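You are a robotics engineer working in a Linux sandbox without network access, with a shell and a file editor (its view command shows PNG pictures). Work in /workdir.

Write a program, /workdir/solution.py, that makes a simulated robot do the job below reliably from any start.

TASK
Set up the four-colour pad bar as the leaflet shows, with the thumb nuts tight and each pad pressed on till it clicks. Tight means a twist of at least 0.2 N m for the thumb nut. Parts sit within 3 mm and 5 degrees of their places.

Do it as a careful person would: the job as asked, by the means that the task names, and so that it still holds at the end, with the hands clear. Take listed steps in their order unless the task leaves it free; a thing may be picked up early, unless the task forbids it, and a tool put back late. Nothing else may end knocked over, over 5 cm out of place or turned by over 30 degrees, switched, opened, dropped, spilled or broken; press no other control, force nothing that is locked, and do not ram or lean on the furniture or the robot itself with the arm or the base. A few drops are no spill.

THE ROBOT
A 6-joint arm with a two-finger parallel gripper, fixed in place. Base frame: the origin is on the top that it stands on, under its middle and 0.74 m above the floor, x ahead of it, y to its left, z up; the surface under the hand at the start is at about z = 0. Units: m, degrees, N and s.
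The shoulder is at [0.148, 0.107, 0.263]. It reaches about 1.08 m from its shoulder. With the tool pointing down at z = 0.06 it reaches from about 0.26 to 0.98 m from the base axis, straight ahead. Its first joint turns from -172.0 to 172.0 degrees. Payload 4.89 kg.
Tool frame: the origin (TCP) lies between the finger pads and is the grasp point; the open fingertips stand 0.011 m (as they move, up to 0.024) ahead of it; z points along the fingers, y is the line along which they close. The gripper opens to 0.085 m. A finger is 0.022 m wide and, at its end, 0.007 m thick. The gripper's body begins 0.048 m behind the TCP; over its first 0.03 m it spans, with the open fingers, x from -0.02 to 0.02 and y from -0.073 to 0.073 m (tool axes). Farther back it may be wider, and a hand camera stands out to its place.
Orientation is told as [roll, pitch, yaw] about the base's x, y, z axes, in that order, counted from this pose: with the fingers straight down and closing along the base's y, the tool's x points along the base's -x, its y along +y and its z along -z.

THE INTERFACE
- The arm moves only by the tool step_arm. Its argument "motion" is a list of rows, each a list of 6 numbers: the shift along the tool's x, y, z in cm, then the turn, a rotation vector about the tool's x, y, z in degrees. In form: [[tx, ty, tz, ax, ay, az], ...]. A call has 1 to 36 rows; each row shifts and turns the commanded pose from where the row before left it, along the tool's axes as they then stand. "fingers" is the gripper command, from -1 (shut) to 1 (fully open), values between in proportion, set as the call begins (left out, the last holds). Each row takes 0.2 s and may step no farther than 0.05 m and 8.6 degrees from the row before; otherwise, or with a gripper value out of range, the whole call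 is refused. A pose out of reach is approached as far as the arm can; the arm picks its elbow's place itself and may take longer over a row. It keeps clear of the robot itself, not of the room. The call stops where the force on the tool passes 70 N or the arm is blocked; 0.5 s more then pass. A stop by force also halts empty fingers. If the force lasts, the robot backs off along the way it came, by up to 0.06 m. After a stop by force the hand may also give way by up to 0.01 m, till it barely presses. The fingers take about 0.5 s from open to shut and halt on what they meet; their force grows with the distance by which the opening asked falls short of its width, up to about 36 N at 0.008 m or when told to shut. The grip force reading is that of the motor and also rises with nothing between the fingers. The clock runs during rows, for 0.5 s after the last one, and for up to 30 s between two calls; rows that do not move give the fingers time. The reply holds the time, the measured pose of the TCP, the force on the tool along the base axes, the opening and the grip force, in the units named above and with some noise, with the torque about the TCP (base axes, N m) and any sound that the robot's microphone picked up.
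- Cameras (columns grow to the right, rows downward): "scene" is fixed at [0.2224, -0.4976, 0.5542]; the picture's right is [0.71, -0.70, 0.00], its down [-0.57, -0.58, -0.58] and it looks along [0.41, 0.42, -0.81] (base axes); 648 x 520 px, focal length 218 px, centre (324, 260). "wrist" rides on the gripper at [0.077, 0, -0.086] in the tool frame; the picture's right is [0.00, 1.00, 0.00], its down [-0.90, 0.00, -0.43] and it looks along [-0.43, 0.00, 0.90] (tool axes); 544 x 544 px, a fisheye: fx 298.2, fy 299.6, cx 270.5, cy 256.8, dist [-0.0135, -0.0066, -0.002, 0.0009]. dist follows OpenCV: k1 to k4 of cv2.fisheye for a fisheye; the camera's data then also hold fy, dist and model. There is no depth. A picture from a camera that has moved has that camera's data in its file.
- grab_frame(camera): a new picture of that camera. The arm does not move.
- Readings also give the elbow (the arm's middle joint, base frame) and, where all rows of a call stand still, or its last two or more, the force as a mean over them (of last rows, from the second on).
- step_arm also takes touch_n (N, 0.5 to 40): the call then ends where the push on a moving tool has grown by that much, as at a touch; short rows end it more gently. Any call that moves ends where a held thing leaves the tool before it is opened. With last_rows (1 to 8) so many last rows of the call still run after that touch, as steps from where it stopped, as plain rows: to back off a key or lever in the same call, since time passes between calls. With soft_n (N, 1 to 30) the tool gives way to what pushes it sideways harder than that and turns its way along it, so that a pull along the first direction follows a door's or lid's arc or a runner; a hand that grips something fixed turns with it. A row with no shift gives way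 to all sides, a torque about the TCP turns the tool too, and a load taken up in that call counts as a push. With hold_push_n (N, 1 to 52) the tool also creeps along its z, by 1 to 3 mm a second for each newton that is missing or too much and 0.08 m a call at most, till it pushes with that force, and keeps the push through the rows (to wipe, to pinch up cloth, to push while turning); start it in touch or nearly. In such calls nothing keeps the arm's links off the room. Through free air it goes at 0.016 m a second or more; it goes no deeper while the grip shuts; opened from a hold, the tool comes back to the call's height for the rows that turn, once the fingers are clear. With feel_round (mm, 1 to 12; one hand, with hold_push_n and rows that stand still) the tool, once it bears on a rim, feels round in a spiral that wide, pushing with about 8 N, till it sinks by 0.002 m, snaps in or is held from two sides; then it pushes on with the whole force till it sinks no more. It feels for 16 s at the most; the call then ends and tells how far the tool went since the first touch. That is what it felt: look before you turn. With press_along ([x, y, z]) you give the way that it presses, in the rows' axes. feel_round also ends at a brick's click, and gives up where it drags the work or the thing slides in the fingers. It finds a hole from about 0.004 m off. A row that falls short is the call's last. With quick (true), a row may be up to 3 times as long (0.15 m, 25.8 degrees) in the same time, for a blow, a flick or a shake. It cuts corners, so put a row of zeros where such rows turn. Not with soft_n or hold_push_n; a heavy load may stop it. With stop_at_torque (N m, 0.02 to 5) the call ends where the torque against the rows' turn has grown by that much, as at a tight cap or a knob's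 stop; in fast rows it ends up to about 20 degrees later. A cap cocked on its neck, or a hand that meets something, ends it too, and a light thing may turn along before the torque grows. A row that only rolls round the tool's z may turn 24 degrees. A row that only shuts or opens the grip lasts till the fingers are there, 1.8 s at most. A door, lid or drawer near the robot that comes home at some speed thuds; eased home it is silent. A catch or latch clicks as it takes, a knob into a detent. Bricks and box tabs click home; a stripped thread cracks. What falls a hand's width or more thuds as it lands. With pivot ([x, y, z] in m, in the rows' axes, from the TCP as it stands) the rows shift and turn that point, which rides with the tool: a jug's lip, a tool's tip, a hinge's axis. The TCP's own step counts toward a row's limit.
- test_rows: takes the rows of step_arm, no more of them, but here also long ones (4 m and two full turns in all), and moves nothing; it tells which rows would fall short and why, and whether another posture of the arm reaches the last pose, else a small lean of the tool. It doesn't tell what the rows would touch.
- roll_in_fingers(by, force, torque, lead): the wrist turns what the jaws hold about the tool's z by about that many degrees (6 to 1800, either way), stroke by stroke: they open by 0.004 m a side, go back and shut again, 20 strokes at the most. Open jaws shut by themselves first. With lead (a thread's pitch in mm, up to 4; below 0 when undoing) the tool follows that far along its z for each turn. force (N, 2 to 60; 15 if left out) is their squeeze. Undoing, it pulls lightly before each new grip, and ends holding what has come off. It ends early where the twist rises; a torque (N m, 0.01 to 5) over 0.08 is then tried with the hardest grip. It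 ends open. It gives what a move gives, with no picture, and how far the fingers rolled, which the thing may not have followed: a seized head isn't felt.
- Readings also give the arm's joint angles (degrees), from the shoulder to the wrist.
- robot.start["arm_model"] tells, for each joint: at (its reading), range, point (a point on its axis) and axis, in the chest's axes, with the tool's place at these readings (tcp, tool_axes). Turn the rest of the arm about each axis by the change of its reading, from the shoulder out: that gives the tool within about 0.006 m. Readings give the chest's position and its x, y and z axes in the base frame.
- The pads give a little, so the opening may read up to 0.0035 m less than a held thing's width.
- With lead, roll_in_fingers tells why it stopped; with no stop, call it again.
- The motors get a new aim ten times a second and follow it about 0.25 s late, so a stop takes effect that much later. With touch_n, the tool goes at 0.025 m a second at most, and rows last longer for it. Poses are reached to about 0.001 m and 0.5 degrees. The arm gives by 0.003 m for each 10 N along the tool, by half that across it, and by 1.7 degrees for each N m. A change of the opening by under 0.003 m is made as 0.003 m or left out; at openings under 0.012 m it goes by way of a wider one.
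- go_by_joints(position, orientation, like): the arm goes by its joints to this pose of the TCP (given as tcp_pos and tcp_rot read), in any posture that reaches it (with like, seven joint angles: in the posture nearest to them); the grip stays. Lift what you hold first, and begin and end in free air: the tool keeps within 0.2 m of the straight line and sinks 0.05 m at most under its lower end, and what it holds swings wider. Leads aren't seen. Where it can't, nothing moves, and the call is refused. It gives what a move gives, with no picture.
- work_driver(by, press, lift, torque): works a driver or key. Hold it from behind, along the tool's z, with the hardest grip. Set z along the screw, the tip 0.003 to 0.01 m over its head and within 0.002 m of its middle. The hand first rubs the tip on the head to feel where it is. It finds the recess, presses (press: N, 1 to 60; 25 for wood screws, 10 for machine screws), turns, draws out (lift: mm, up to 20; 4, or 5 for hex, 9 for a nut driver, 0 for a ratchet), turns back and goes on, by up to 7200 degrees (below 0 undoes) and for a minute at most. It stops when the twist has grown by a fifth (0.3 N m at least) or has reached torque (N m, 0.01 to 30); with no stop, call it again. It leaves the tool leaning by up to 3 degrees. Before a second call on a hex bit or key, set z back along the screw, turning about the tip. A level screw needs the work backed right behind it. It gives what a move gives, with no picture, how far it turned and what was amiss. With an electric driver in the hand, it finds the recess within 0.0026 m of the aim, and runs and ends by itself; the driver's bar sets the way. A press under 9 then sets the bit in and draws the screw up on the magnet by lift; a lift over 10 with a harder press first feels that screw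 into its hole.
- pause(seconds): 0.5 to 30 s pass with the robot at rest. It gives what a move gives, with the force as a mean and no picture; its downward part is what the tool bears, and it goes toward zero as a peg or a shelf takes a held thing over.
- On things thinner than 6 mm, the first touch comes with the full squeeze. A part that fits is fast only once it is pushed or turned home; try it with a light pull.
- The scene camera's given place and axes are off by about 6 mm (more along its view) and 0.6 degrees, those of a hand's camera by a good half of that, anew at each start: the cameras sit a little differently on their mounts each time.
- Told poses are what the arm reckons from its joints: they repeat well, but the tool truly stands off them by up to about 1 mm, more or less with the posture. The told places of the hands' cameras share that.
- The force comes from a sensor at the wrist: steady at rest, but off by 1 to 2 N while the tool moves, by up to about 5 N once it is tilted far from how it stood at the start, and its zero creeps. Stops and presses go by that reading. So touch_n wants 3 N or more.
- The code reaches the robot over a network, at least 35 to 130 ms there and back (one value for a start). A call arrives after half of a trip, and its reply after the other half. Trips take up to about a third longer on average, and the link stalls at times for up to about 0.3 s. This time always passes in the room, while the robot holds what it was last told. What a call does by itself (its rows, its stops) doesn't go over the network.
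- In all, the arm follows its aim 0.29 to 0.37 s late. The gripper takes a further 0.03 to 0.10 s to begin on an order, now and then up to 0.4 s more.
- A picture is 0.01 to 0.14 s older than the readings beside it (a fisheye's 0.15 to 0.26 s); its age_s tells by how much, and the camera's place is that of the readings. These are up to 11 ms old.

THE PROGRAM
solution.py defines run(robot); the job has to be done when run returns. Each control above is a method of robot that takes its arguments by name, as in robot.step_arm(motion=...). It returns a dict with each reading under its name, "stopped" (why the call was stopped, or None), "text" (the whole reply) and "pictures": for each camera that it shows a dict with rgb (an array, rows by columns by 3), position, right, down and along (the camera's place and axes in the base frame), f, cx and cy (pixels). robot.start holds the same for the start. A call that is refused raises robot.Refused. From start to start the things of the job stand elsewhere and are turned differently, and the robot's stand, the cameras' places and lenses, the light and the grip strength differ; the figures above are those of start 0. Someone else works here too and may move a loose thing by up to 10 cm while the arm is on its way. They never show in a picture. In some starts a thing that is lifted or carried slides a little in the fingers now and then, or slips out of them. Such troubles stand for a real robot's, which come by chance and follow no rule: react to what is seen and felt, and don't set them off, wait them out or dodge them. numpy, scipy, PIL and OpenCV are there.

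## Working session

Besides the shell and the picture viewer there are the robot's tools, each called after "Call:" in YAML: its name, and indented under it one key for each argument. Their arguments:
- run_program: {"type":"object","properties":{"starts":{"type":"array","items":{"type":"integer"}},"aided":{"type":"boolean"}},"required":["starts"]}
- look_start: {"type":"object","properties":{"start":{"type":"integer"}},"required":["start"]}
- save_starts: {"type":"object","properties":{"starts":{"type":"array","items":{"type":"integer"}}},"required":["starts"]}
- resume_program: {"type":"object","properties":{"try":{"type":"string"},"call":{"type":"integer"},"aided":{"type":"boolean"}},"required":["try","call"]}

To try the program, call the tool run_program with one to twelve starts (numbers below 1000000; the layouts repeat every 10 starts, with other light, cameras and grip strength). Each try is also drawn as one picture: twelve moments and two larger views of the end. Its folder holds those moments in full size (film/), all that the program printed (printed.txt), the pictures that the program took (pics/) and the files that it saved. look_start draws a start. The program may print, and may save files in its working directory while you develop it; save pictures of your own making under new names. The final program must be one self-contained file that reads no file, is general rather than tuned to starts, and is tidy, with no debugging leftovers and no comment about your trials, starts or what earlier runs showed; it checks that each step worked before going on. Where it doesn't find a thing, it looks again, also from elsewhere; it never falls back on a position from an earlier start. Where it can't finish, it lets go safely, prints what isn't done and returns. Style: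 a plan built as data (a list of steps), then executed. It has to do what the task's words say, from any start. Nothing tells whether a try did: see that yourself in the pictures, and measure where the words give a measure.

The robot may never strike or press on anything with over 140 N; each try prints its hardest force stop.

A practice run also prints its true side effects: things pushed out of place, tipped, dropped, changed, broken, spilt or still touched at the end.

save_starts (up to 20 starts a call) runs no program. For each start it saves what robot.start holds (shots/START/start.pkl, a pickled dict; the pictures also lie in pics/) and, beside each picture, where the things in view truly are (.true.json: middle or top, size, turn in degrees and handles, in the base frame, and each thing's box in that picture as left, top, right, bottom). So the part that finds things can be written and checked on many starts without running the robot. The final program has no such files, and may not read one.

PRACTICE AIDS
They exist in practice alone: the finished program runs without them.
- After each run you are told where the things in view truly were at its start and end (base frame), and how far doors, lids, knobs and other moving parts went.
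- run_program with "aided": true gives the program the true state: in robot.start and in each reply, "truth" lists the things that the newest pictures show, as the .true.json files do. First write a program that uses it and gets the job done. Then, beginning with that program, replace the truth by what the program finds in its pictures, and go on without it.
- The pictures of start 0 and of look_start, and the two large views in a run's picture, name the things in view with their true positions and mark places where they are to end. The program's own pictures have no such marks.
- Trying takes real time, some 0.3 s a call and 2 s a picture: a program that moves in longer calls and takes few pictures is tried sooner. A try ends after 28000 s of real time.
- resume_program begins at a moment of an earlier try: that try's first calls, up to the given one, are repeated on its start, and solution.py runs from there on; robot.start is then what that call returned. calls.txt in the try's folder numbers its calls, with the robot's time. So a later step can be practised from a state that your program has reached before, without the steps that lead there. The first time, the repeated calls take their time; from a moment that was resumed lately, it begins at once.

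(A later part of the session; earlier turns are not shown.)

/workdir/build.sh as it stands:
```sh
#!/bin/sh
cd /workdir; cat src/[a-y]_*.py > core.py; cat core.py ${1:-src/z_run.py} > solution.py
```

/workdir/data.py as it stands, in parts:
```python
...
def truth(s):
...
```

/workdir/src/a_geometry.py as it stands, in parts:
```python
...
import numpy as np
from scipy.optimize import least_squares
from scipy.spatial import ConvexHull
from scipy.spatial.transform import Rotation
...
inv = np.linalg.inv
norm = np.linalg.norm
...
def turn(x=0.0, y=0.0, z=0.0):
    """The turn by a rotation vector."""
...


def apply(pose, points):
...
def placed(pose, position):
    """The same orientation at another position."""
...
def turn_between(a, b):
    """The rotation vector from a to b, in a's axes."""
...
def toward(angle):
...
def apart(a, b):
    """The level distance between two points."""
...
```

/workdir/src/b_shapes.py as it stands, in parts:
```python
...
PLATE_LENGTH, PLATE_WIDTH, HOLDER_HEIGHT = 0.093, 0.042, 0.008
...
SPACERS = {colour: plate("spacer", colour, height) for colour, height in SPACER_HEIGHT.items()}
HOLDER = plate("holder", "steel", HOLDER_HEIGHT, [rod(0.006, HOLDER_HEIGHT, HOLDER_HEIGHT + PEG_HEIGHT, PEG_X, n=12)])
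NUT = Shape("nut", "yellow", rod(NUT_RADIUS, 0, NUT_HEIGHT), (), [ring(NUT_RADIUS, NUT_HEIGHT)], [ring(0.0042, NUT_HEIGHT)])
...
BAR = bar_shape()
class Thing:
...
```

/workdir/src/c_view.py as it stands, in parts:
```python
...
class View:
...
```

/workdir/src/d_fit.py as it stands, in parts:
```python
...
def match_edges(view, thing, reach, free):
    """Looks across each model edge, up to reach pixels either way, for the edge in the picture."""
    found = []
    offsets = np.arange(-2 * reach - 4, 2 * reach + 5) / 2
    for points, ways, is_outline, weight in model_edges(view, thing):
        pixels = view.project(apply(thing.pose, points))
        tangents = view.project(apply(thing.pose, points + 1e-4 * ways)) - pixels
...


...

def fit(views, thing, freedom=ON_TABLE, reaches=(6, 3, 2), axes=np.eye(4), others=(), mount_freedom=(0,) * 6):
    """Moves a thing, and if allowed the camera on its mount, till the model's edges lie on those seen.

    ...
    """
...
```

```bash
cd /workdir; python3 - <<'E'
s=open('src/d_fit.py').read()
s=s[:s.index('def fit(')]+'''def fit_all(views, things, freedom=ON_TABLE, reaches=(6, 3, 2), axes=np.eye(4), others=(), mount_freedom=(0,) * 6):
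    """Moves things, and if allowed the camera on its mount, till the models' edges lie on those seen.

    Returns the moved things and for each the share of its edge points that found their edge.
    """
    things = [Thing(thing.shape, thing.pose) for thing in things]
    scale = np.concatenate([*[freedom] * len(things), mount_freedom])
    frees = [view.without(others) for view in views]
    total = np.zeros(len(scale))

    def levers(points, pull, frame):
        return np.hstack([pull @ frame[:3, :3], np.radians(np.cross(points - frame[:3, 3], pull)) @ frame[:3, :3]])

    for reach in reaches:
        matches = [(view, k, match_edges(view, thing, reach, free))
                   for view, free in zip(views, frees) for k, thing in enumerate(things)]
        for _ in range(4):
            normal, gradient, hits = np.eye(len(scale)), -total, [[] for _ in things]
            for view, k, edges in matches:
                points = apply(things[k].pose, edges.points)
                across = np.sum(edges.normals * (view.project(points + 1e-5 * np.eye(4, 3)[:, None]) - edges.pixels), 2)
                miss, pull = across[3], (across[:3] - across[3]).T / 1e-5
                rows = np.zeros((len(miss), len(scale)))
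                rows[:, 6 * k:6 * k + 6] = levers(points, pull, placed(axes, things[k].pose[:3, 3]))
                rows[:, -6:] = -levers(points, pull, view.pose)
                rows *= scale
                weighted = rows.T * edges.weights / (1 + (4 * miss / reach) ** 2)
                normal, gradient = normal + weighted @ rows, gradient - weighted @ miss
                hits[k].extend(abs(miss) < 1)
            step = np.linalg.solve(normal, gradient)
            total += step
            *changes, camera = (step * scale).reshape(-1, 6)
            for thing, change in zip(things, changes):
                thing.pose = nudge(thing.pose, change, axes)
            for view in views:
                view.pose = nudge(view.pose, camera, view.pose)
    return things, [np.sum(h) / max(len(h), 12) for h in hits]


def fit(views, thing, **options):
    things, support = fit_all(views, [thing], **options)
    return things[0], support[0]

'''
s=s.replace('''    for points, ways, is_outline, weight in model_edges(view, thing):
''','''    for points, ways, is_outline, weight in model_edges(view, thing):
''').replace("    found = []\n","    found = [(np.zeros((0, 3)), np.zeros((0, 2)), np.zeros((0, 2)), np.zeros(0))]\n")
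open('src/d_fit.py','w').write(s)
s=open('src/a_geometry.py').read().replace("from scipy.optimize import least_squares\n","")
open('src/a_geometry.py','w').write(s)
s=open('src/e_find.py').read()
s+='''
LYING_LEAN, LYING_AXIS = 97.0, 0.0233  # a pad on its side: its lean and the height of its foot's middle


def lying(shape, middle, direction):
    """The pose of a pad that lies on its side with its tip in a direction."""
    pose = turn(z=direction) @ turn(y=LYING_LEAN)
    foot = middle - pose[:3, 2] * shape.height / 2
    return placed(pose, [foot[0], foot[1], LYING_AXIS])


def overlap(view, thing, free):
    """The overlap of a thing's body with the patch of its colour there: shared area over joint area."""
    body = apply(thing.pose, thing.shape.body)
    inside = (view.mask(body) & free) > 0
    seen = (view.colours[thing.shape.colour] * (view.mask(body, 6) & free)) > 0
    return (inside & seen).sum() / max((inside | seen).sum(), 1)


def settle(view, shape, pose, free):
    """The best fit of a shape near a rough pose: which end of a plate has the holes, how a pad lies."""
    thing, _ = fit([view], Thing(shape, pose))
    if shape.is_plate:
        ends = [thing, Thing(shape, thing.pose @ turn(z=180))]
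        return fit([view], max(ends, key=lambda end: hole_contrast(view, end)), reaches=(3, 2))[0]
    if shape.kind == "pad":
        tries = [Thing(shape, lying(shape, pose[:3, 3] - 0.003 * toward(a), a)) for a in range(0, 360, 20)]
        tries.sort(key=lambda t: -overlap(view, t, free))
        fits = [fit([view], t, freedom=(0.01, 0.01, 0, 0, 0, 30), reaches=(6, 4, 2))[0] for t in tries[:3]]
        return max([thing] + fits, key=lambda t: overlap(view, t, free) + 0.02 * (t is thing))
    return thing


def find_parts(view, shapes, fixed):
    """The loose parts of these shapes that a picture shows on the table; fixed things are left out."""
    cell, parts = 0.002, []
    free = view.without(fixed)
    unexplained = free.copy()
    middle = view.eye + view.pose[:3, 2] * 0.4 * view.eye[2]
    for shape in sorted(shapes, key=lambda s: (s.kind == "holder", -s.width, not s.is_plate)):
        z = shape.height / 2 if shape.kind == "pad" else shape.height
        evidence, places = top_down(view, view.colours[shape.colour] * unexplained, middle, min(0.4, 1.2 * view.eye[2]), cell, z)
        length = PLATE_LENGTH if shape.is_plate else 0
        width = 0.04 if shape.kind == "pad" else shape.width
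        for pose in best_places(evidence, places, length, width, cell, 0.012, 0.35, 8 if shape in (HOLDER, NUT) else 3):
            part = settle(view, shape, pose, free)
            in_sight, filled, table = likeness(view, part, free)
            part.marks = (in_sight, filled, table, hole_contrast(view, part) if shape.holes else overlap(view, part, free))
            if in_sight > 0.7 and filled > 0.6 and table > 0.45 and all(apart(part.middle, p.middle) > 0.02 for p in parts):
                part.doubt = norm(part.middle - view.eye) ** 2 / (view.eye[2] * in_sight ** 3)
                parts.append(part)
                unexplained &= view.without([part])
    return parts

'''
open('src/e_find.py','w').write(s)
E
./build.sh
cat > t3.py <<'E'
from t2 import *
ALL=[*SPACERS.values(),HOLDER,NUT,*PADS.values()]
def match(p,T):
    c=[t for t in T if t['kind']==p.shape.kind and (t['colour']==p.shape.colour or p.shape.kind=='nut')]
    t=min(c,key=lambda t:apart(t['p'],p.middle)); return t,apart(t['p'],p.middle)
if __name__=='__main__':
  cal={}
  for s in STARTS:
    T=truth(s); t0=time.time()
    names=[f's{i}' for i in range(6)]+[f'h{i}' for i in range(16)]
    V=[View(L(s,n),CAMERA_MOUNT) for n in names]
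    b=Thing(BAR,bars[s]); P=[]
    for v in V[:6]:
        for p in find_parts(v,ALL,[b]):
            t,d=match(p,T)
            if d>.02: print('  false',s,p.shape.name,p.middle,np.array(p.marks))
            P.append(p)
    P.sort(key=lambda p:p.doubt); K=[]
    for p in P:
        if all(apart(p.middle,k.middle)>.028 for k in K): K.append(p)
    t1=time.time()-t0
    pl=[k for k in K if k.shape.kind=='spacer' and match(k,T)[1]<.02]
    pl,sup=fit_all(V[:6],pl,reaches=(8,5,3),mount_freedom=(.004,)*3+(.5,)*3)
    M6=inv(V[0].tool)@V[0].pose
    V=[View(L(s,n),M6) for n in names]
    pl=[k for k in K if k.shape.is_plate and match(k,T)[1]<.02]
    pl,sup=fit_all(V,pl,reaches=(6,3,2,2),mount_freedom=(.004,)*3+(.5,)*3)
    M=inv(V[0].tool)@V[0].pose
    e=np.array([(p.middle-match(p,T)[0]['p'])[:2]*1000 for p in pl])
    print(s,len(K),round(t1,1),'M6',(M6[:3,3]-CAMERA_MOUNT[:3,3])*1000,turn_between(CAMERA_MOUNT,M6),'M',(M[:3,3]-CAMERA_MOUNT[:3,3])*1000,turn_between(CAMERA_MOUNT,M),'sup',round(np.mean(sup),2),'err',e.mean(0),e.std(0))
    cal[s]=(M,[(p.shape.name,p.pose) for p in pl])
  pickle.dump(cal,open('cal.pkl','wb'))
E
python3 t3.py
```

```text
  false 0 green pad [ 0.37 -0.2   0.03] [1.   1.   0.66 0.7 ]
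  false 0 green pad [ 0.34 -0.16  0.03] [1.   0.97 0.72 0.69]
  false 0 red pad [ 0.18 -0.3   0.02] [1.   1.   0.59 0.67]
  false 0 blue pad [ 0.19 -0.21  0.03] [1.   1.   0.62 0.74]
  false 0 blue pad [ 0.24 -0.19  0.03] [1.   1.   0.66 0.73]
  false 0 yellow pad [ 0.27 -0.28  0.02] [0.84 1.   0.56 0.72]
  false 0 yellow pad [ 0.32 -0.24  0.02] [0.84 1.   0.64 0.73]
  false 0 red spacer [ 0.2  -0.36  0.01] [1.   0.68 0.7  0.  ]
  false 0 holder [ 0.25 -0.69  0.  ] [0.94 0.86 0.68 0.02]
  false 0 holder [ 0.4  -0.06  0.  ] [0.88 1.   0.49 0.  ]
  false 0 holder [ 0.55 -0.26  0.  ] [1.   1.   0.46 0.  ]
  false 0 holder [ 0.09 -0.17  0.  ] [1.   0.99 0.55 0.03]
  false 0 holder [ 0.12 -0.15  0.  ] [1.   0.97 0.56 0.01]
  false 0 green pad [ 0.35 -0.17  0.02] [1.   1.   0.67 0.7 ]
  false 0 green pad [ 0.38 -0.21  0.03] [1.   0.98 0.66 0.66]
  false 0 red pad [ 0.19 -0.31  0.02] [1.   1.   0.64 0.65]
  false 0 red pad [ 0.2  -0.36  0.02] [1.   1.   0.62 0.66]
  false 0 blue pad [ 0.19 -0.22  0.02] [1.   1.   0.73 0.7 ]
  false 0 blue pad [ 0.24 -0.2   0.02] [1.   0.98 0.64 0.67]
  false 0 yellow pad [ 0.28 -0.29  0.02] [0.73 1.   0.58 0.71]
  false 0 yellow pad [ 0.32 -0.25  0.02] [0.82 1.   0.74 0.75]
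  false 0 holder [ 0.44 -0.11  0.  ] [ 0.94  1.    0.57 -0.  ]
  false 0 holder [ 0.38 -0.82  0.  ] [0.94 0.92 0.66 0.03]
  false 0 holder [ 0.04 -0.15  0.  ] [ 0.88  1.    0.62 -0.02]
  false 0 holder [ 0.64 -0.33  0.  ] [1.   0.98 0.59 0.29]
  false 0 red pad [ 0.21 -0.37  0.02] [0.8  1.   0.66 0.75]
  false 0 yellow pad [ 0.28 -0.29  0.02] [0.73 1.   0.63 0.7 ]
  false 0 holder [ 0.22 -0.66  0.  ] [0.94 0.98 0.61 0.04]
  false 0 holder [ 0.53 -0.98  0.  ] [0.94 0.94 0.64 0.06]
  false 0 holder [ 0.5  -0.94  0.  ] [1.   0.82 0.64 0.1 ]
  false 0 holder [ 0.58 -0.3   0.  ] [ 0.94  1.    0.48 -0.  ]
  false 0 red pad [ 0.2  -0.31  0.02] [0.82 1.   0.48 0.6 ]
  false 0 red pad [ 0.21 -0.36  0.02] [1.   1.   0.74 0.66]
  false 0 nut [ 0.26 -0.27  0.01] [ 1.    1.    0.45 -0.  ]
  false 0 holder [ 0.64 -0.32  0.  ] [1.   0.99 0.58 0.02]
  false 0 holder [ 0.6  -0.31  0.  ] [1.   0.99 0.57 0.01]
  false 0 holder [ 0.71 -0.82  0.  ] [1.   0.72 0.85 0.25]
  false 0 holder [ 0.61 -0.73  0.  ] [1.   0.65 0.85 0.34]
  false 0 green pad [ 0.35 -0.16  0.02] [1.   1.   0.61 0.69]
  false 0 green pad [ 0.38 -0.19  0.03] [1.   1.   0.63 0.69]
  false 0 red pad [ 0.2  -0.35  0.02] [1.   1.   0.61 0.68]
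  false 0 red pad [ 0.19 -0.3   0.02] [1.   1.   0.56 0.64]
  false 0 blue pad [ 0.25 -0.18  0.03] [1.   0.94 0.76 0.66]
  false 0 blue pad [ 0.2  -0.2   0.02] [1.   1.   0.72 0.7 ]
  false 0 yellow pad [ 0.32 -0.23  0.02] [0.94 1.   0.63 0.68]
  false 0 yellow pad [ 0.28 -0.28  0.02] [0.89 1.   0.59 0.72]
  false 0 holder [ 0.6  -0.32  0.  ] [1.   0.97 0.6  0.01]
  false 0 holder [ 0.71 -0.82  0.  ] [1.   0.74 0.89 0.17]
  false 0 holder [ 0.56 -0.77  0.  ] [1.   0.67 0.88 0.  ]
  false 0 green pad [ 0.34 -0.15  0.02] [1.   0.99 0.64 0.7 ]
  false 0 green pad [ 0.38 -0.18  0.02] [1.   1.   0.68 0.73]
  false 0 red pad [ 0.2  -0.34  0.02] [1.   1.   0.56 0.67]
  false 0 red pad [ 0.18 -0.29  0.02] [1.   1.   0.52 0.67]
  false 0 blue pad [ 0.19 -0.2   0.03] [1.   1.   0.56 0.71]
  false 0 blue pad [ 0.24 -0.18  0.02] [1.   1.   0.69 0.75]
  false 0 yellow pad [ 0.32 -0.22  0.02] [1.   1.   0.64 0.7 ]
  false 0 yellow pad [ 0.27 -0.27  0.02] [0.92 1.   0.52 0.69]
  false 0 holder [ 0.48 -0.15  0.  ] [1.  1.  0.6 0. ]
  false 0 holder [ 0.45 -0.12  0.  ] [ 1.    1.    0.65 -0.  ]
  false 0 holder [ 0.49 -0.18  0.  ] [ 1.    1.    0.55 -0.  ]
  false 0 holder [ 0.4  -0.03  0.  ] [0.97 0.95 0.56 0.02]
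  false 0 holder [ 0.43 -0.09  0.  ] [1.   0.97 0.53 0.  ]
  false 0 holder [ 0.67 -0.64  0.  ] [0.94 0.78 0.95 0.1 ]
0 41 20.1 M6 [-0.52  4.73 -0.93] [-0.11  0.09  0.03] M [-1.07  4.34  1.76] [-0.05  0.09  0.04] sup 0.93 err [ 0.66 -0.24] [0.39 0.22]
  false 1 green pad [ 0.34 -0.13  0.03] [1.   1.   0.55 0.71]
  false 1 green pad [ 0.39 -0.15  0.03] [1.   1.   0.55 0.73]
  false 1 red pad [ 0.44 -0.27  0.02] [1.   1.   0.52 0.7 ]
  false 1 red pad [ 0.4  -0.3   0.02] [1.   1.   0.53 0.7 ]
  false 1 blue pad [ 0.25 -0.02  0.03] [1.   0.97 0.69 0.69]
  false 1 blue pad [ 0.22 -0.06  0.03] [1.   0.97 0.72 0.68]
  false 1 yellow pad [ 0.23 -0.28  0.02] [1.   1.   0.68 0.7 ]
  false 1 yellow pad [ 0.24 -0.23  0.02] [1.   1.   0.7  0.71]
  false 1 holder [ 0.48 -0.41  0.  ] [0.97 0.94 0.59 0.05]
  false 1 holder [ 0.45 -0.41  0.  ] [0.94 0.97 0.62 0.  ]
  false 1 holder [ 0.3  -0.41  0.  ] [ 0.94  0.89  0.65 -0.  ]
  false 1 holder [ 0.42 -0.41  0.  ] [0.94 0.97 0.66 0.04]
  false 1 holder [ 0.35 -0.41  0.  ] [0.91 0.96 0.67 0.07]
  false 1 holder [ 0.39 -0.41  0.  ] [0.91 0.97 0.67 0.04]
  false 1 holder [0.44 0.09 0.  ] [ 1.   1.   0.6 -0. ]
  false 1 green pad [ 0.4  -0.15  0.03] [0.98 1.   0.62 0.73]
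  false 1 green pad [ 0.36 -0.13  0.03] [1.   1.   0.63 0.69]
  false 1 red pad [ 0.44 -0.27  0.02] [1.   1.   0.62 0.7 ]
  false 1 red pad [ 0.41 -0.3   0.02] [1.   1.   0.54 0.68]
  false 1 blue pad [ 0.26 -0.02  0.02] [1.   0.94 0.77 0.69]
  false 1 blue pad [ 0.23 -0.06  0.03] [1.   0.85 0.82 0.61]
  false 1 yellow pad [ 0.25 -0.23  0.02] [1.   1.   0.75 0.68]
  false 1 yellow pad [ 0.25 -0.28  0.02] [1.   0.98 0.77 0.69]
  false 1 holder [ 0.62 -0.41  0.  ] [ 1.    0.98  0.64 -0.  ]
  false 1 holder [ 0.67 -0.41  0.  ] [1.   0.95 0.53 0.  ]
  false 1 holder [ 0.59 -0.41  0.  ] [1.   0.98 0.63 0.03]
  false 1 holder [ 0.55 -0.41  0.  ] [1.   0.97 0.62 0.1 ]
  false 1 holder [ 0.52 -0.41  0.  ] [1.   0.96 0.54 0.01]
  false 1 red pad [ 0.46 -0.27  0.02] [1.   1.   0.73 0.68]
  false 1 yellow pad [1.06 0.21 0.02] [1.   0.97 0.46 0.58]
  false 1 holder [0.79 0.11 0.  ] [1.   1.   0.62 0.1 ]
  false 1 red pad [ 0.46 -0.26  0.02] [1.   1.   0.73 0.68]
  false 1 holder [0.69 0.09 0.  ] [0.94 1.   0.58 0.  ]
  false 1 holder [0.65 0.09 0.  ] [0.97 1.   0.52 0.  ]
  false 1 holder [ 0.57 -0.42  0.  ] [0.88 0.88 0.53 0.04]
  false 1 green pad [ 0.4  -0.14  0.03] [0.89 1.   0.61 0.72]
  false 1 green pad [ 0.36 -0.12  0.03] [1.   1.   0.62 0.7 ]
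  false 1 red pad [ 0.45 -0.26  0.02] [1.   1.   0.69 0.71]
  false 1 red pad [ 0.41 -0.29  0.02] [1.   1.   0.61 0.69]
  false 1 blue pad [ 0.26 -0.01  0.02] [1.   0.99 0.67 0.68]
  false 1 blue pad [ 0.24 -0.05  0.02] [1.   0.95 0.73 0.69]
  false 1 yellow pad [ 0.25 -0.27  0.02] [1.   1.   0.79 0.69]
  false 1 yellow spacer [ 0.23 -0.22  0.01] [1.   0.62 0.85 0.01]
  false 1 holder [0.42 0.1  0.  ] [0.97 0.95 0.56 0.03]
  false 1 holder [0.79 0.09 0.  ] [ 0.81  0.93  0.88 -0.01]
  false 1 holder [0.46 0.09 0.  ] [ 0.94  0.97  0.55 -0.  ]
  false 1 holder [0.49 0.09 0.  ] [ 0.94  0.97  0.64 -0.01]
  false 1 holder [ 0.3  -0.41  0.  ] [0.94 0.96 0.54 0.06]
  false 1 green pad [ 0.34 -0.12  0.02] [1.   1.   0.66 0.73]
  false 1 green pad [ 0.39 -0.14  0.03] [1.   1.   0.52 0.71]
  false 1 red pad [ 0.4  -0.29  0.02] [1.   1.   0.68 0.71]
  false 1 red pad [ 0.44 -0.26  0.02] [1.   1.   0.63 0.7 ]
  false 1 blue pad [ 0.25 -0.    0.03] [1.   1.   0.68 0.73]
  false 1 blue pad [ 0.23 -0.05  0.03] [1.   0.99 0.67 0.72]
  false 1 yellow pad [ 0.24 -0.27  0.02] [1.   1.   0.75 0.73]
  false 1 yellow pad [ 0.24 -0.22  0.02] [1.   1.   0.76 0.73]
  false 1 holder [0.59 0.09 0.  ] [ 0.94  1.    0.59 -0.  ]
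  false 1 holder [0.62 0.09 0.  ] [0.94 1.   0.55 0.  ]
  false 1 holder [0.56 0.09 0.  ] [0.88 1.   0.64 0.  ]
  false 1 holder [0.75 0.09 0.  ] [ 0.94  1.    0.59 -0.  ]
  false 1 holder [0.79 0.09 0.  ] [ 0.94  0.96  0.67 -0.  ]
  false 1 holder [ 0.09 -0.41  0.  ] [0.94 0.91 0.58 0.01]
  false 1 holder [0.68 0.11 0.  ] [0.94 0.96 0.57 0.03]
1 42 13.2 M6 [ 0.  0. -0.] [-0.  0. -0.] M [-1.27 -1.53 -3.65] [-0.01 -0.21  0.23] sup 0.96 err [ 1.11 -0.52] [0.25 0.11]
  false 2 green pad [ 0.31 -0.16  0.03] [1.   1.   0.59 0.71]
  false 2 green pad [ 0.27 -0.17  0.03] [1.   0.99 0.53 0.72]
  false 2 red pad [ 0.48 -0.23  0.02] [1.   1.   0.52 0.69]
  false 2 red pad [ 0.44 -0.27  0.02] [1.   1.   0.56 0.7 ]
  false 2 blue pad [ 0.27 -0.01  0.03] [1.   1.   0.56 0.71]
  false 2 blue pad [ 0.27 -0.06  0.02] [1.   0.99 0.69 0.73]
  false 2 yellow pad [ 0.33 -0.25  0.02] [1.   1.   0.71 0.7 ]
  false 2 yellow pad [ 0.35 -0.3   0.02] [1.   1.   0.74 0.72]
  false 2 blue spacer [0.09 0.24 0.01] [0.75 0.8  0.67 0.03]
  false 2 blue spacer [0.06 0.23 0.01] [1.   0.62 0.5  0.01]
  false 2 holder [ 0.48 -0.37  0.  ] [0.94 0.88 0.61 0.02]
  false 2 holder [ 0.51 -0.38  0.  ] [0.97 0.85 0.53 0.03]
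  false 2 holder [0.5  0.19 0.  ] [1.  1.  0.6 0. ]
  false 2 holder [ 0.07 -0.19  0.  ] [1.   1.   0.55 0.  ]
  false 2 holder [ 0.05 -0.21  0.  ] [1.   1.   0.55 0.  ]
  false 2 green pad [ 0.32 -0.16  0.03] [1.   1.   0.67 0.72]
  false 2 green pad [ 0.28 -0.17  0.03] [1.   0.99 0.64 0.7 ]
  false 2 red pad [ 0.45 -0.27  0.02] [1.   1.   0.6  0.72]
  false 2 red pad [ 0.49 -0.24  0.02] [1.   1.   0.61 0.7 ]
  false 2 blue pad [ 0.28 -0.01  0.02] [1.   1.   0.68 0.71]
  false 2 blue pad [ 0.29 -0.06  0.02] [1.   0.98 0.72 0.7 ]
  false 2 yellow pad [ 0.33 -0.25  0.02] [1.   1.   0.71 0.72]
  false 2 yellow spacer [ 0.34 -0.3   0.01] [1.   0.75 0.68 0.33]
  false 2 holder [ 0.58 -0.36  0.  ] [0.94 0.95 0.58 0.06]
  false 2 holder [ 0.55 -0.36  0.  ] [ 0.94  0.94  0.63 -0.02]
  false 2 holder [0.49 0.19 0.  ] [1.   1.   0.51 0.  ]
  false 2 holder [ 0.68 -0.2   0.  ] [1.   0.67 0.84 0.01]
  false 2 holder [ 0.24 -0.36  0.  ] [ 0.88  0.87  0.81 -0.  ]
  false 2 red pad [ 0.45 -0.27  0.02] [1.   1.   0.7  0.69]
  false 2 red pad [ 0.49 -0.24  0.02] [1.   1.   0.65 0.68]
  false 2 yellow pad [1.07 0.24 0.02] [1.   0.81 0.48 0.46]
  false 2 holder [0.85 0.16 0.  ] [1.   0.97 0.65 0.04]
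  false 2 holder [0.49 0.19 0.  ] [0.94 1.   0.62 0.  ]
  false 2 holder [ 0.76 -0.23  0.  ] [1.   0.65 0.85 0.01]
  false 2 red pad [ 0.49 -0.23  0.02] [1.   1.   0.71 0.69]
  false 2 red pad [ 0.45 -0.26  0.02] [1.   1.   0.6  0.65]
  false 2 holder [0.57 0.18 0.  ] [0.91 1.   0.67 0.02]
  false 2 holder [0.54 0.18 0.  ] [0.81 1.   0.66 0.  ]
  false 2 holder [0.61 0.18 0.  ] [ 0.72  1.    0.68 -0.  ]
  false 2 green pad [ 0.32 -0.15  0.03] [1.   1.   0.69 0.7 ]
  false 2 green pad [ 0.28 -0.16  0.03] [1.   0.99 0.65 0.68]
  false 2 red pad [ 0.49 -0.23  0.02] [1.   1.   0.68 0.7 ]
  false 2 red pad [ 0.44 -0.26  0.02] [1.   1.   0.56 0.68]
  false 2 blue pad [ 0.28 -0.05  0.03] [1.   0.92 0.76 0.67]
  false 2 blue pad [ 0.28 -0.    0.02] [1.   0.99 0.71 0.71]
  false 2 yellow pad [ 0.33 -0.24  0.02] [0.86 1.   0.95 0.84]
  false 2 holder [ 0.76 -0.15  0.  ] [1.   0.64 0.86 0.  ]
  false 2 holder [ 0.67 -0.19  0.  ] [1.   0.69 0.83 0.02]
  false 2 holder [ 0.63 -0.14  0.  ] [0.94 0.64 0.82 0.15]
  false 2 holder [ 0.76 -0.22  0.  ] [1.   0.72 0.87 0.35]
  false 2 holder [ 0.64 -0.36  0.  ] [ 0.97  0.99  0.46 -0.  ]
  false 2 green pad [ 0.31 -0.15  0.03] [1.   1.   0.68 0.72]
  false 2 green pad [ 0.27 -0.16  0.03] [1.   1.   0.62 0.72]
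  false 2 red pad [ 0.44 -0.26  0.02] [1.   1.   0.63 0.71]
  false 2 red pad [ 0.48 -0.23  0.02] [1.   1.   0.62 0.69]
  false 2 blue pad [0.27 0.   0.03] [1.   1.   0.61 0.73]
  false 2 blue pad [ 0.28 -0.05  0.03] [1.   0.98 0.61 0.7 ]
  false 2 yellow pad [ 0.32 -0.24  0.02] [1.   1.   0.75 0.73]
  false 2 yellow pad [ 0.34 -0.3   0.02] [1.   1.   0.65 0.7 ]
  false 2 blue spacer [0.1  0.25 0.01] [0.75 0.73 0.87 0.08]
  false 2 blue spacer [0.07 0.24 0.01] [ 0.88  0.64  0.8  -0.03]
  false 2 holder [0.72 0.16 0.  ] [0.72 1.   0.75 0.03]
  false 2 holder [0.68 0.16 0.  ] [0.91 1.   0.73 0.01]
  false 2 holder [ 0.45 -0.36  0.  ] [ 0.97  1.    0.49 -0.03]
2 42 15.6 M6 [0. 0. 0.] [0. 0. 0.] M [-2.5   0.58  0.57] [0.18 0.13 0.2 ] sup 0.98 err [0.78 0.68] [0.19 0.26]
  false 3 green pad [ 0.26 -0.24  0.03] [0.91 0.98 0.69 0.69]
  false 3 green pad [ 0.25 -0.18  0.02] [1.   1.   0.61 0.7 ]
  false 3 red pad [-0.06 -0.28  0.02] [1.   1.   0.54 0.67]
  false 3 blue pad [ 0.17 -0.42  0.02] [1.   1.   0.61 0.74]
  false 3 blue pad [ 0.11 -0.43  0.02] [1.   1.   0.65 0.72]
  false 3 yellow pad [ 0.15 -0.59  0.02] [1.   1.   0.56 0.66]
  false 3 yellow pad [ 0.11 -0.54  0.02] [1.   0.99 0.54 0.63]
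  false 3 holder [ 0.4  -0.14  0.  ] [1.   1.   0.55 0.01]
  false 3 holder [ 0.4  -0.18  0.  ] [1.   1.   0.55 0.01]
  false 3 holder [ 0.15 -0.13  0.  ] [ 0.94  0.98  0.54 -0.  ]
  false 3 green pad [ 0.27 -0.24  0.03] [0.92 1.   0.59 0.69]
  false 3 green pad [ 0.26 -0.19  0.02] [1.   1.   0.62 0.67]
  false 3 red pad [-0.01 -0.25  0.02] [1.  1.  0.7 0.7]
  false 3 red pad [-0.05 -0.28  0.02] [1.   1.   0.73 0.69]
  false 3 blue pad [ 0.17 -0.42  0.03] [1.   1.   0.58 0.72]
  false 3 blue pad [ 0.11 -0.43  0.03] [1.   1.   0.63 0.71]
  false 3 yellow pad [ 0.15 -0.59  0.02] [1.   1.   0.52 0.65]
  false 3 yellow pad [ 0.12 -0.54  0.02] [1.   1.   0.54 0.64]
  false 3 holder [ 0.61 -0.81  0.  ] [1.   0.65 0.89 0.01]
  false 3 holder [ 0.44 -0.68  0.  ] [1.   0.66 0.84 0.  ]
  false 3 blue pad [ 0.17 -0.43  0.03] [1.   0.92 0.62 0.64]
  false 3 blue pad [ 0.12 -0.44  0.02] [1.   0.99 0.7  0.69]
  false 3 yellow pad [ 0.13 -0.55  0.02] [1.   1.   0.65 0.64]
  false 3 yellow spacer [ 0.13 -0.59  0.01] [1.   0.68 0.5  0.03]
  false 3 holder [ 0.66 -0.41  0.  ] [1.   1.   0.53 0.04]
  false 3 holder [ 0.66 -0.77  0.  ] [1.   0.73 0.85 0.02]
  false 3 holder [ 0.59 -0.58  0.  ] [ 1.    0.65  0.86 -0.01]
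  false 3 holder [ 0.62 -0.42  0.  ] [1.   1.   0.54 0.  ]
  false 3 blue pad [ 0.12 -0.43  0.02] [1.   0.99 0.69 0.69]
  false 3 blue pad [ 0.17 -0.42  0.02] [1.   0.99 0.67 0.67]
  false 3 yellow pad [ 0.13 -0.54  0.02] [1.   1.   0.72 0.68]
  false 3 yellow spacer [ 0.14 -0.58  0.01] [1.   0.66 0.54 0.06]
  false 3 holder [ 0.43 -0.95  0.  ] [1.   0.97 0.57 0.05]
  false 3 holder [ 0.66 -0.77  0.  ] [1.   0.72 0.85 0.02]
  false 3 holder [ 0.36 -0.56  0.  ] [0.94 0.66 0.81 0.08]
  false 3 holder [ 0.46 -0.97  0.  ] [ 1.    0.8   0.64 -0.04]
  false 3 green pad [ 0.27 -0.23  0.03] [0.98 0.96 0.58 0.64]
  false 3 green pad [ 0.26 -0.17  0.02] [1.   0.98 0.67 0.67]
  false 3 red pad [-0.01 -0.24  0.02] [1.   0.99 0.74 0.68]
  false 3 red pad [-0.05 -0.28  0.02] [1.   1.   0.72 0.68]
  false 3 blue pad [ 0.17 -0.41  0.03] [1.   0.98 0.63 0.71]
  false 3 blue pad [ 0.12 -0.42  0.02] [1.   1.   0.54 0.71]
  false 3 yellow pad [ 0.15 -0.58  0.02] [1.   1.   0.52 0.7 ]
  false 3 holder [ 0.06 -0.14  0.  ] [1.   0.92 0.55 0.01]
  false 3 holder [ 0.01 -0.14  0.  ] [0.97 0.99 0.49 0.  ]
  false 3 holder [ 0.31 -0.87  0.  ] [ 0.94  0.94  0.66 -0.02]
  false 3 green pad [ 0.27 -0.22  0.02] [1.   1.   0.71 0.74]
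  false 3 green pad [ 0.25 -0.17  0.03] [1.   1.   0.53 0.69]
  false 3 red pad [-0.06 -0.27  0.02] [1.   1.   0.55 0.67]
  false 3 red pad [-0.01 -0.23  0.02] [1.   0.95 0.62 0.66]
  false 3 blue pad [ 0.16 -0.41  0.02] [1.   1.   0.64 0.74]
  false 3 blue pad [ 0.11 -0.42  0.03] [1.   1.   0.48 0.71]
< truncated lines 246-365 >
...der [ 0.64 -0.27  0.  ] [1.   0.61 0.81 0.34]
6 31 12.6 M6 [-0. -0. -0.] [-0.  0. -0.] M [ 3.15  0.02 -6.32] [-0.29  0.12 -0.3 ] sup 0.96 err [-0.98 -0.28] [0.13 0.17]
  false 7 green pad [0.37 0.02 0.03] [1.   0.96 0.68 0.67]
  false 7 green pad [0.34 0.05 0.03] [1.   0.98 0.64 0.69]
  false 7 red pad [ 0.41 -0.3   0.02] [1.   1.   0.51 0.72]
  false 7 red pad [ 0.37 -0.26  0.02] [1.   0.99 0.54 0.7 ]
  false 7 blue pad [ 0.27 -0.02  0.03] [1.   1.   0.58 0.71]
  false 7 blue pad [ 0.27 -0.07  0.03] [1.   1.   0.67 0.71]
  false 7 yellow pad [ 0.23 -0.31  0.02] [1.   1.   0.67 0.69]
  false 7 holder [0.71 0.1  0.  ] [1.   1.   0.5  0.02]
  false 7 holder [0.52 0.12 0.  ] [ 1.    0.99  0.59 -0.01]
  false 7 holder [0.67 0.09 0.  ] [ 0.88  1.    0.62 -0.02]
  false 7 holder [ 0.04 -0.19  0.  ] [1.   1.   0.52 0.  ]
  false 7 green pad [0.35 0.05 0.02] [0.96 1.   0.53 0.68]
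  false 7 green pad [0.38 0.02 0.03] [1.   1.   0.69 0.71]
  false 7 red pad [ 0.38 -0.26  0.02] [1.   1.   0.64 0.72]
  false 7 red pad [ 0.41 -0.3   0.02] [1.   1.   0.65 0.7 ]
  false 7 blue pad [ 0.28 -0.02  0.02] [1.   0.97 0.79 0.68]
  false 7 blue pad [ 0.28 -0.07  0.02] [1.   0.99 0.71 0.69]
  false 7 yellow pad [ 0.29 -0.3   0.02] [1.   1.   0.72 0.72]
  false 7 yellow pad [ 0.24 -0.31  0.02] [1.   0.99 0.73 0.69]
  false 7 holder [ 0.6  -0.41  0.  ] [0.94 0.87 0.77 0.06]
  false 7 holder [0.76 0.12 0.  ] [ 1.    0.99  0.48 -0.01]
  false 7 holder [0.54 0.09 0.  ] [ 1.    1.    0.59 -0.  ]
  false 7 holder [0.51 0.12 0.  ] [1.   0.94 0.57 0.01]
  false 7 holder [ 0.89 -0.31  0.  ] [ 1.    0.65  0.9  -0.  ]
  false 7 red pad [ 0.42 -0.31  0.02] [1.   1.   0.77 0.73]
  false 7 yellow pad [1.06 0.22 0.02] [0.84 1.   0.5  0.58]
  false 7 holder [ 0.76 -0.41  0.  ] [1.   0.84 0.74 0.02]
  false 7 holder [ 0.79 -0.41  0.  ] [1.   0.9  0.6  0.04]
  false 7 holder [ 0.62 -0.41  0.  ] [1.   0.82 0.65 0.06]
  false 7 holder [0.54 0.09 0.  ] [0.94 1.   0.65 0.  ]
  false 7 red pad [ 0.42 -0.3   0.02] [1.   1.   0.72 0.67]
  false 7 holder [0.71 0.09 0.  ] [0.94 1.   0.58 0.  ]
  false 7 holder [0.49 0.1  0.  ] [0.94 0.92 0.63 0.  ]
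  false 7 holder [ 0.45 -0.44  0.  ] [0.94 0.94 0.47 0.07]
  false 7 green pad [0.38 0.02 0.02] [1.   0.98 0.75 0.73]
  false 7 green pad [0.35 0.06 0.03] [1.   0.98 0.62 0.68]
  false 7 red pad [ 0.41 -0.3   0.02] [1.   1.   0.71 0.67]
  false 7 red pad [ 0.38 -0.26  0.02] [1.   1.   0.68 0.71]
  false 7 blue pad [ 0.28 -0.01  0.02] [1.   0.99 0.74 0.69]
  false 7 blue pad [ 0.28 -0.07  0.03] [1.   0.91 0.78 0.66]
  false 7 yellow pad [ 0.29 -0.3   0.02] [1.   1.   0.77 0.72]
  false 7 yellow pad [ 0.24 -0.3   0.02] [1.   1.   0.77 0.7 ]
  false 7 holder [0.53 0.09 0.  ] [ 0.94  0.94  0.78 -0.  ]
  false 7 holder [0.79 0.09 0.  ] [ 0.94  1.    0.62 -0.  ]
  false 7 holder [0.82 0.09 0.  ] [0.97 1.   0.59 0.  ]
  false 7 holder [0.75 0.09 0.  ] [0.94 1.   0.66 0.03]
  false 7 holder [0.56 0.09 0.  ] [ 0.94  1.    0.66 -0.  ]
  false 7 green pad [0.34 0.06 0.03] [1.   1.   0.54 0.72]
  false 7 green pad [0.37 0.03 0.03] [1.   0.99 0.62 0.72]
  false 7 red pad [ 0.37 -0.26  0.02] [1.   1.   0.67 0.69]
  false 7 red pad [ 0.41 -0.3   0.02] [1.   1.   0.69 0.69]
  false 7 blue pad [ 0.27 -0.07  0.03] [1.   1.   0.61 0.73]
  false 7 blue pad [ 0.27 -0.01  0.03] [1.   0.99 0.63 0.72]
  false 7 yellow pad [ 0.28 -0.3   0.02] [1.   1.   0.77 0.74]
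  false 7 yellow pad [ 0.23 -0.3   0.02] [1.   1.   0.75 0.72]
  false 7 holder [0.54 0.09 0.  ] [ 1.    0.99  0.62 -0.  ]
  false 7 holder [ 0.06 -0.22  0.  ] [1.  1.  0.5 0. ]
  false 7 holder [ 0.46 -0.41  0.  ] [ 1.    0.99  0.48 -0.  ]
  false 7 holder [ 0.04 -0.24  0.  ] [1.   1.   0.52 0.  ]
  false 7 holder [0.73 0.09 0.  ] [ 0.94  0.99  0.46 -0.  ]
7 38 10.7 M6 [-0. -0.  0.] [ 0. -0. -0.] M [1.23 0.93 0.92] [ 0.   -0.16  0.35] sup 0.97 err [-0.36  0.1 ] [0.06 0.18]
  false 8 green pad [ 0.62 -0.63  0.02] [0.95 0.9  0.71 0.62]
  false 8 red pad [ 0.62 -0.41  0.02] [1.   1.   0.68 0.65]
  false 8 red pad [ 0.66 -0.44  0.02] [1.   1.   0.5  0.63]
  false 8 blue pad [ 0.49 -0.52  0.02] [0.95 1.   0.46 0.71]
  false 8 blue pad [ 0.46 -0.47  0.02] [1.   1.   0.66 0.72]
  false 8 holder [ 0.2  -0.65  0.  ] [0.94 1.   0.53 0.  ]
  false 8 holder [ 0.66 -0.33  0.  ] [0.91 0.94 0.52 0.  ]
  false 8 holder [ 0.1  -0.16  0.  ] [1.   0.98 0.52 0.02]
  false 8 green pad [ 0.59 -0.66  0.03] [1.   0.92 0.75 0.67]
  false 8 green pad [ 0.62 -0.63  0.02] [1.   1.   0.68 0.7 ]
  false 8 red pad [ 0.62 -0.41  0.02] [1.   1.   0.67 0.66]
  false 8 blue pad [ 0.47 -0.48  0.02] [1.   1.   0.55 0.73]
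  false 8 yellow pad [ 0.64 -0.75  0.02] [1.   0.97 0.77 0.67]
  false 8 blue spacer [ 0.5  -0.53  0.01] [0.75 0.67 0.54 0.  ]
  false 8 yellow spacer [ 0.69 -0.73  0.01] [1.   0.68 0.76 0.07]
  false 8 nut [ 0.72 -0.72  0.01] [ 1.    0.85  0.62 -0.08]
  false 8 holder [ 0.38 -0.23  0.  ] [1.   0.65 0.85 0.01]
  false 8 holder [ 0.51 -0.2   0.  ] [0.97 1.   0.47 0.03]
  false 8 holder [ 0.27 -0.11  0.  ] [1.   0.78 0.89 0.28]
  false 8 holder [ 0.15 -0.46  0.  ] [1.   0.65 0.87 0.06]
  false 8 green pad [ 0.59 -0.67  0.03] [1.   1.   0.59 0.71]
  false 8 green pad [ 0.63 -0.63  0.02] [1.   1.   0.65 0.72]
  false 8 red pad [ 0.67 -0.45  0.02] [1.  1.  0.5 0.7]
  false 8 red pad [ 0.62 -0.42  0.02] [1.   1.   0.68 0.7 ]
  false 8 blue pad [ 0.5  -0.53  0.02] [1.   1.   0.55 0.72]
  false 8 blue pad [ 0.46 -0.48  0.02] [1.   1.   0.49 0.72]
  false 8 yellow spacer [ 0.65 -0.77  0.01] [1.   0.69 0.84 0.02]
  false 8 yellow spacer [ 0.7  -0.71  0.01] [1.   0.67 0.84 0.  ]
  false 8 holder [ 0.17 -0.61  0.  ] [ 0.88  1.    0.66 -0.  ]
  false 8 holder [ 0.56 -0.25  0.  ] [0.94 0.91 0.52 0.04]
  false 8 holder [ 0.94 -0.95  0.  ] [1.   0.82 0.45 0.01]
  false 8 holder [ 0.52 -0.3   0.  ] [1.   0.64 0.86 0.23]
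  false 8 holder [ 0.47 -0.26  0.  ] [1.   0.81 0.84 0.28]
  false 8 green pad [ 0.59 -0.66  0.02] [1.   1.   0.63 0.71]
  false 8 green pad [ 0.63 -0.63  0.02] [1.   1.   0.66 0.73]
  false 8 red pad [ 0.62 -0.41  0.02] [1.   1.   0.5  0.67]
  false 8 red pad [ 0.66 -0.44  0.02] [1.   1.   0.56 0.67]
  false 8 blue pad [ 0.49 -0.52  0.03] [1.   1.   0.54 0.7 ]
  false 8 blue pad [ 0.46 -0.48  0.02] [1.   1.   0.65 0.73]
  false 8 yellow pad [ 0.64 -0.76  0.02] [1.   1.   0.72 0.7 ]
  false 8 holder [ 0.94 -0.63  0.  ] [0.94 0.95 0.67 0.02]
  false 8 holder [ 0.7 -0.4  0. ] [0.94 1.   0.47 0.  ]
  false 8 holder [ 0.26 -0.76  0.  ] [1.   1.   0.54 0.01]
  false 8 holder [ 0.26 -0.73  0.  ] [ 1.    1.    0.57 -0.  ]
  false 8 green pad [ 0.59 -0.65  0.02] [1.   1.   0.67 0.71]
  false 8 green pad [ 0.62 -0.62  0.03] [1.   0.95 0.75 0.69]
  false 8 red pad [ 0.66 -0.44  0.02] [1.   1.   0.52 0.67]
  false 8 red pad [ 0.61 -0.41  0.02] [1.   0.99 0.57 0.68]
  false 8 blue pad [ 0.49 -0.52  0.02] [0.85 1.   0.62 0.73]
  false 8 blue pad [ 0.46 -0.47  0.02] [1.   1.   0.6  0.71]
  false 8 holder [ 0.6 -0.3  0. ] [0.97 1.   0.6  0.06]
  false 8 holder [ 0.66 -0.36  0.  ] [0.97 0.98 0.68 0.08]
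  false 8 holder [ 0.62 -0.32  0.  ] [0.97 0.99 0.63 0.04]
  false 8 holder [ 0.58 -0.28  0.  ] [0.97 1.   0.52 0.04]
  false 8 green pad [ 0.58 -0.65  0.02] [0.81 0.94 0.7  0.66]
  false 8 red pad [ 0.61 -0.41  0.02] [1.   1.   0.62 0.65]
  false 8 blue pad [ 0.48 -0.51  0.02] [0.78 1.   0.63 0.69]
  false 8 blue pad [ 0.46 -0.47  0.03] [1.   1.   0.51 0.67]
  false 8 holder [ 0.02 -0.47  0.  ] [1.   0.96 0.64 0.1 ]
  false 8 holder [ 0.09 -0.17  0.  ] [1.   0.96 0.56 0.01]
8 39 13.0 M6 [-3.03  1.35  6.3 ] [-0.02  0.67 -1.11] M [0.83 2.25 6.13] [ 0.13 -0.04  0.25] sup 0.95 err [1.28 1.66] [0.18 0.91]
  false 9 green pad [ 0.33 -0.11  0.03] [1.   1.   0.64 0.71]
  false 9 green pad [ 0.32 -0.15  0.03] [1.   1.   0.7  0.72]
  false 9 blue pad [ 0.38 -0.05  0.03] [0.93 0.95 0.67 0.71]
  false 9 blue pad [ 0.43 -0.05  0.02] [1.   1.   0.64 0.72]
  false 9 yellow pad [ 0.21 -0.24  0.02] [1.   1.   0.71 0.7 ]
  false 9 yellow pad [ 0.17 -0.29  0.02] [1.   1.   0.7  0.71]
  false 9 red spacer [ 0.26 -0.34  0.01] [1.   0.66 0.83 0.  ]
  false 9 red spacer [ 0.2  -0.38  0.01] [1.   0.67 0.83 0.  ]
  false 9 holder [ 0.1 -0.4  0. ] [1.   0.98 0.53 0.01]
  false 9 holder [ 0.15 -0.45  0.  ] [1.   1.   0.52 0.02]
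  false 9 holder [ 0.08 -0.38  0.  ] [1.   0.99 0.53 0.02]
  false 9 holder [ 0.13 -0.43  0.  ] [1.   0.99 0.56 0.04]
  false 9 green pad [ 0.33 -0.17  0.03] [1.   0.85 0.75 0.6 ]
  false 9 green pad [ 0.34 -0.12  0.02] [1.   1.   0.71 0.71]
  false 9 red pad [ 0.21 -0.38  0.02] [1.   1.   0.61 0.69]
  false 9 red pad [ 0.26 -0.35  0.02] [1.   1.   0.58 0.67]
  false 9 blue pad [ 0.39 -0.06  0.02] [1.   0.95 0.72 0.65]
  false 9 blue pad [ 0.44 -0.06  0.03] [1.   0.89 0.78 0.61]
  false 9 yellow pad [ 0.22 -0.25  0.02] [1.   1.   0.75 0.72]
  false 9 yellow pad [ 0.18 -0.29  0.02] [1.   1.   0.74 0.69]
  false 9 holder [ 0.79 -0.38  0.  ] [0.94 1.   0.53 0.01]
  false 9 holder [ 0.64 -0.57  0.  ] [1.   0.77 0.86 0.24]
  false 9 holder [ 0.79 -0.65  0.  ] [1.   0.72 0.85 0.1 ]
  false 9 red pad [ 0.26 -0.36  0.02] [1.   1.   0.71 0.69]
  false 9 red pad [ 0.22 -0.39  0.02] [1.   1.   0.72 0.69]
  false 9 holder [ 0.75 -0.37  0.  ] [0.94 1.   0.6  0.01]
  false 9 holder [ 0.78 -0.38  0.  ] [ 1.    1.    0.55 -0.01]
  false 9 red pad [ 0.27 -0.36  0.02] [1.   1.   0.73 0.68]
  false 9 red pad [ 0.22 -0.39  0.02] [1.   1.   0.72 0.64]
  false 9 holder [ 0.74 -0.36  0.  ] [0.91 1.   0.8  0.01]
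  false 9 holder [ 0.72 -0.32  0.  ] [ 0.94  1.    0.61 -0.  ]
  false 9 holder [ 0.7  -0.29  0.  ] [0.94 1.   0.54 0.  ]
  false 9 holder [ 0.68 -0.26  0.  ] [ 1.    1.    0.51 -0.  ]
  false 9 green pad [ 0.34 -0.11  0.02] [1.   0.99 0.74 0.72]
  false 9 green pad [ 0.33 -0.16  0.03] [1.   0.96 0.73 0.66]
  false 9 red pad [ 0.26 -0.35  0.02] [1.   1.   0.68 0.69]
  false 9 red pad [ 0.21 -0.38  0.02] [1.   1.   0.61 0.66]
  false 9 blue pad [ 0.39 -0.07  0.03] [1.   0.89 0.74 0.64]
  false 9 blue pad [ 0.44 -0.06  0.02] [1.   0.94 0.78 0.68]
  false 9 yellow pad [ 0.21 -0.25  0.02] [1.   1.   0.78 0.72]
  false 9 yellow spacer [ 0.18 -0.29  0.01] [1.   0.6  0.79 0.02]
  false 9 holder [ 0.75 -0.38  0.  ] [1.   0.77 0.85 0.01]
  false 9 holder [ 0.1 -0.4  0. ] [0.94 1.   0.51 0.01]
  false 9 holder [ 0.48 -0.79  0.  ] [0.88 0.88 0.79 0.01]
  false 9 holder [ 0.4  -0.69  0.  ] [ 0.94  1.    0.49 -0.  ]
  false 9 green pad [ 0.32 -0.15  0.03] [1.   1.   0.66 0.71]
  false 9 green pad [ 0.33 -0.1   0.03] [1.   1.   0.62 0.72]
  false 9 red pad [ 0.25 -0.35  0.02] [1.   0.99 0.68 0.69]
  false 9 red pad [ 0.2  -0.38  0.02] [1.   1.   0.68 0.7 ]
  false 9 blue pad [ 0.43 -0.05  0.03] [1.   1.   0.65 0.73]
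  false 9 blue pad [ 0.38 -0.05  0.03] [1.   1.   0.67 0.73]
  false 9 yellow pad [ 0.17 -0.28  0.02] [1.   1.   0.75 0.72]
  false 9 yellow pad [ 0.2  -0.24  0.02] [1.   1.   0.71 0.71]
  false 9 holder [-0.06 -0.24  0.  ] [0.81 0.88 0.53 0.01]
  false 9 holder [ 0.69 -0.28  0.  ] [0.94 1.   0.54 0.04]
  false 9 holder [ 0.72 -0.33  0.  ] [1.   1.   0.49 0.  ]
9 34 17.8 M6 [ 3.17  0.76 -5.13] [-0.08  0.05 -0.03] M [ 2.97  0.33 -3.67] [-0.02  0.09 -0.08] sup 0.93 err [0.87 0.39] [0.33 0.34]
  false 15 green pad [0.12 0.36 0.03] [1.   1.   0.63 0.71]
  false 15 green pad [0.08 0.34 0.03] [1.   1.   0.54 0.7 ]
  false 15 red pad [0.31 0.47 0.02] [1.   1.   0.48 0.67]
  false 15 red pad [0.34 0.43 0.02] [1.   1.   0.52 0.67]
  false 15 blue pad [0.1  0.24 0.03] [1.   1.   0.65 0.73]
  false 15 blue pad [0.06 0.27 0.03] [1.   1.   0.62 0.72]
  false 15 yellow pad [0.25 0.31 0.02] [1.   1.   0.67 0.63]
  false 15 yellow pad [0.24 0.25 0.02] [1.   1.   0.63 0.67]
  false 15 holder [0.41 0.44 0.  ] [0.94 1.   0.56 0.04]
  false 15 holder [0.41 0.18 0.  ] [ 0.94  0.95  0.64 -0.  ]
  false 15 holder [0.41 0.4  0.  ] [0.94 1.   0.65 0.04]
  false 15 holder [0.41 0.14 0.  ] [0.97 0.95 0.51 0.03]
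  false 15 holder [0.42 0.47 0.  ] [1.   0.99 0.55 0.06]
  false 15 holder [-0.09  0.37  0.  ] [1.   0.98 0.56 0.1 ]
  false 15 holder [-0.06  0.4   0.  ] [1.   1.   0.58 0.  ]
  false 15 green pad [0.12 0.37 0.02] [1.   0.96 0.79 0.73]
  false 15 green pad [0.08 0.35 0.03] [1.   1.   0.63 0.68]
  false 15 red pad [0.31 0.48 0.02] [1.   1.   0.59 0.67]
  false 15 red pad [0.35 0.43 0.02] [1.   1.   0.63 0.71]
  false 15 blue pad [0.06 0.28 0.02] [1.   0.99 0.72 0.67]
  false 15 blue pad [0.1  0.26 0.02] [1.   1.   0.72 0.68]
  false 15 yellow pad [0.24 0.27 0.02] [1.   1.   0.68 0.66]
  false 15 yellow pad [0.25 0.32 0.02] [1.   1.   0.65 0.65]
  false 15 holder [0.41 0.48 0.  ] [1.   0.97 0.51 0.04]
  false 15 holder [0.41 0.54 0.  ] [1.   0.99 0.51 0.01]
  false 15 holder [0.41 0.57 0.  ] [1.   0.99 0.45 0.02]
  false 15 red pad [0.31 0.49 0.02] [1.   0.94 0.67 0.62]
  false 15 red pad [0.35 0.45 0.02] [1.   1.   0.6  0.64]
  false 15 holder [-0.11  0.72  0.  ] [0.91 1.   0.63 0.  ]
  false 15 holder [-0.14  0.75  0.  ] [1.   1.   0.63 0.03]
  false 15 holder [0.19 0.66 0.  ] [ 0.88  0.75  0.79 -0.  ]
  false 15 holder [0.02 0.86 0.  ] [1.   0.76 0.85 0.03]
  false 15 red pad [0.3  0.48 0.02] [1.   1.   0.69 0.67]
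  false 15 red pad [0.33 0.44 0.02] [1.   1.   0.6  0.64]
  false 15 holder [-0.11  0.6   0.  ] [1.   0.91 0.48 0.02]
  false 15 holder [-0.08  0.46  0.  ] [ 0.94  1.    0.58 -0.  ]
  false 15 holder [-0.09  0.49  0.  ] [ 1.    1.    0.49 -0.  ]
  false 15 holder [0.42 0.53 0.  ] [0.88 0.95 0.46 0.05]
  false 15 green pad [0.11 0.37 0.03] [1.   0.96 0.68 0.67]
  false 15 green pad [0.06 0.35 0.03] [1.   0.95 0.66 0.68]
  false 15 red pad [0.31 0.48 0.02] [1.   1.   0.68 0.68]
  false 15 red pad [0.34 0.43 0.02] [1.   1.   0.52 0.67]
  false 15 blue pad [0.09 0.25 0.02] [1.   1.   0.68 0.71]
  false 15 blue pad [0.05 0.27 0.03] [1.   0.95 0.68 0.67]
  false 15 yellow pad [0.23 0.26 0.02] [1.   1.   0.73 0.68]
  false 15 yellow pad [0.24 0.31 0.02] [1.   1.   0.74 0.68]
  false 15 holder [0.41 0.27 0.  ] [0.94 1.   0.55 0.01]
  false 15 holder [-0.08  0.48  0.  ] [ 0.94  1.    0.6  -0.  ]
  false 15 holder [0.42 0.84 0.  ] [0.94 0.84 0.68 0.02]
  false 15 green pad [0.06 0.33 0.02] [1.   1.   0.65 0.72]
  false 15 green pad [0.11 0.36 0.03] [1.   1.   0.54 0.69]
  false 15 red pad [0.33 0.42 0.02] [1.   1.   0.67 0.7 ]
  false 15 red pad [0.3  0.47 0.02] [1.   1.   0.62 0.69]
  false 15 blue pad [0.05 0.26 0.02] [1.   1.   0.65 0.74]
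  false 15 blue pad [0.09 0.24 0.02] [1.   1.   0.66 0.73]
  false 15 yellow pad [0.23 0.31 0.02] [1.   1.   0.67 0.7 ]
  false 15 yellow spacer [0.23 0.24 0.01] [1.   0.69 0.84 0.03]
  false 15 holder [-0.07  0.4   0.  ] [0.94 0.98 0.7  0.  ]
  false 15 holder [-0.07  0.43  0.  ] [0.97 0.94 0.63 0.03]
  false 15 holder [-0.11  0.67  0.  ] [0.88 1.   0.71 0.  ]
  false 15 holder [0.4  0.64 0.  ] [ 0.94  0.84  0.72 -0.01]
  false 15 holder [-0.07  0.46  0.  ] [0.94 0.81 0.62 0.  ]
15 40 10.9 M6 [-0. -0.  0.] [-0. -0.  0.] M [-0.85 -2.04 -0.81] [-0.2   0.47  0.19] sup 0.94 err [ 0.29 -1.84] [0.13 0.31]
```

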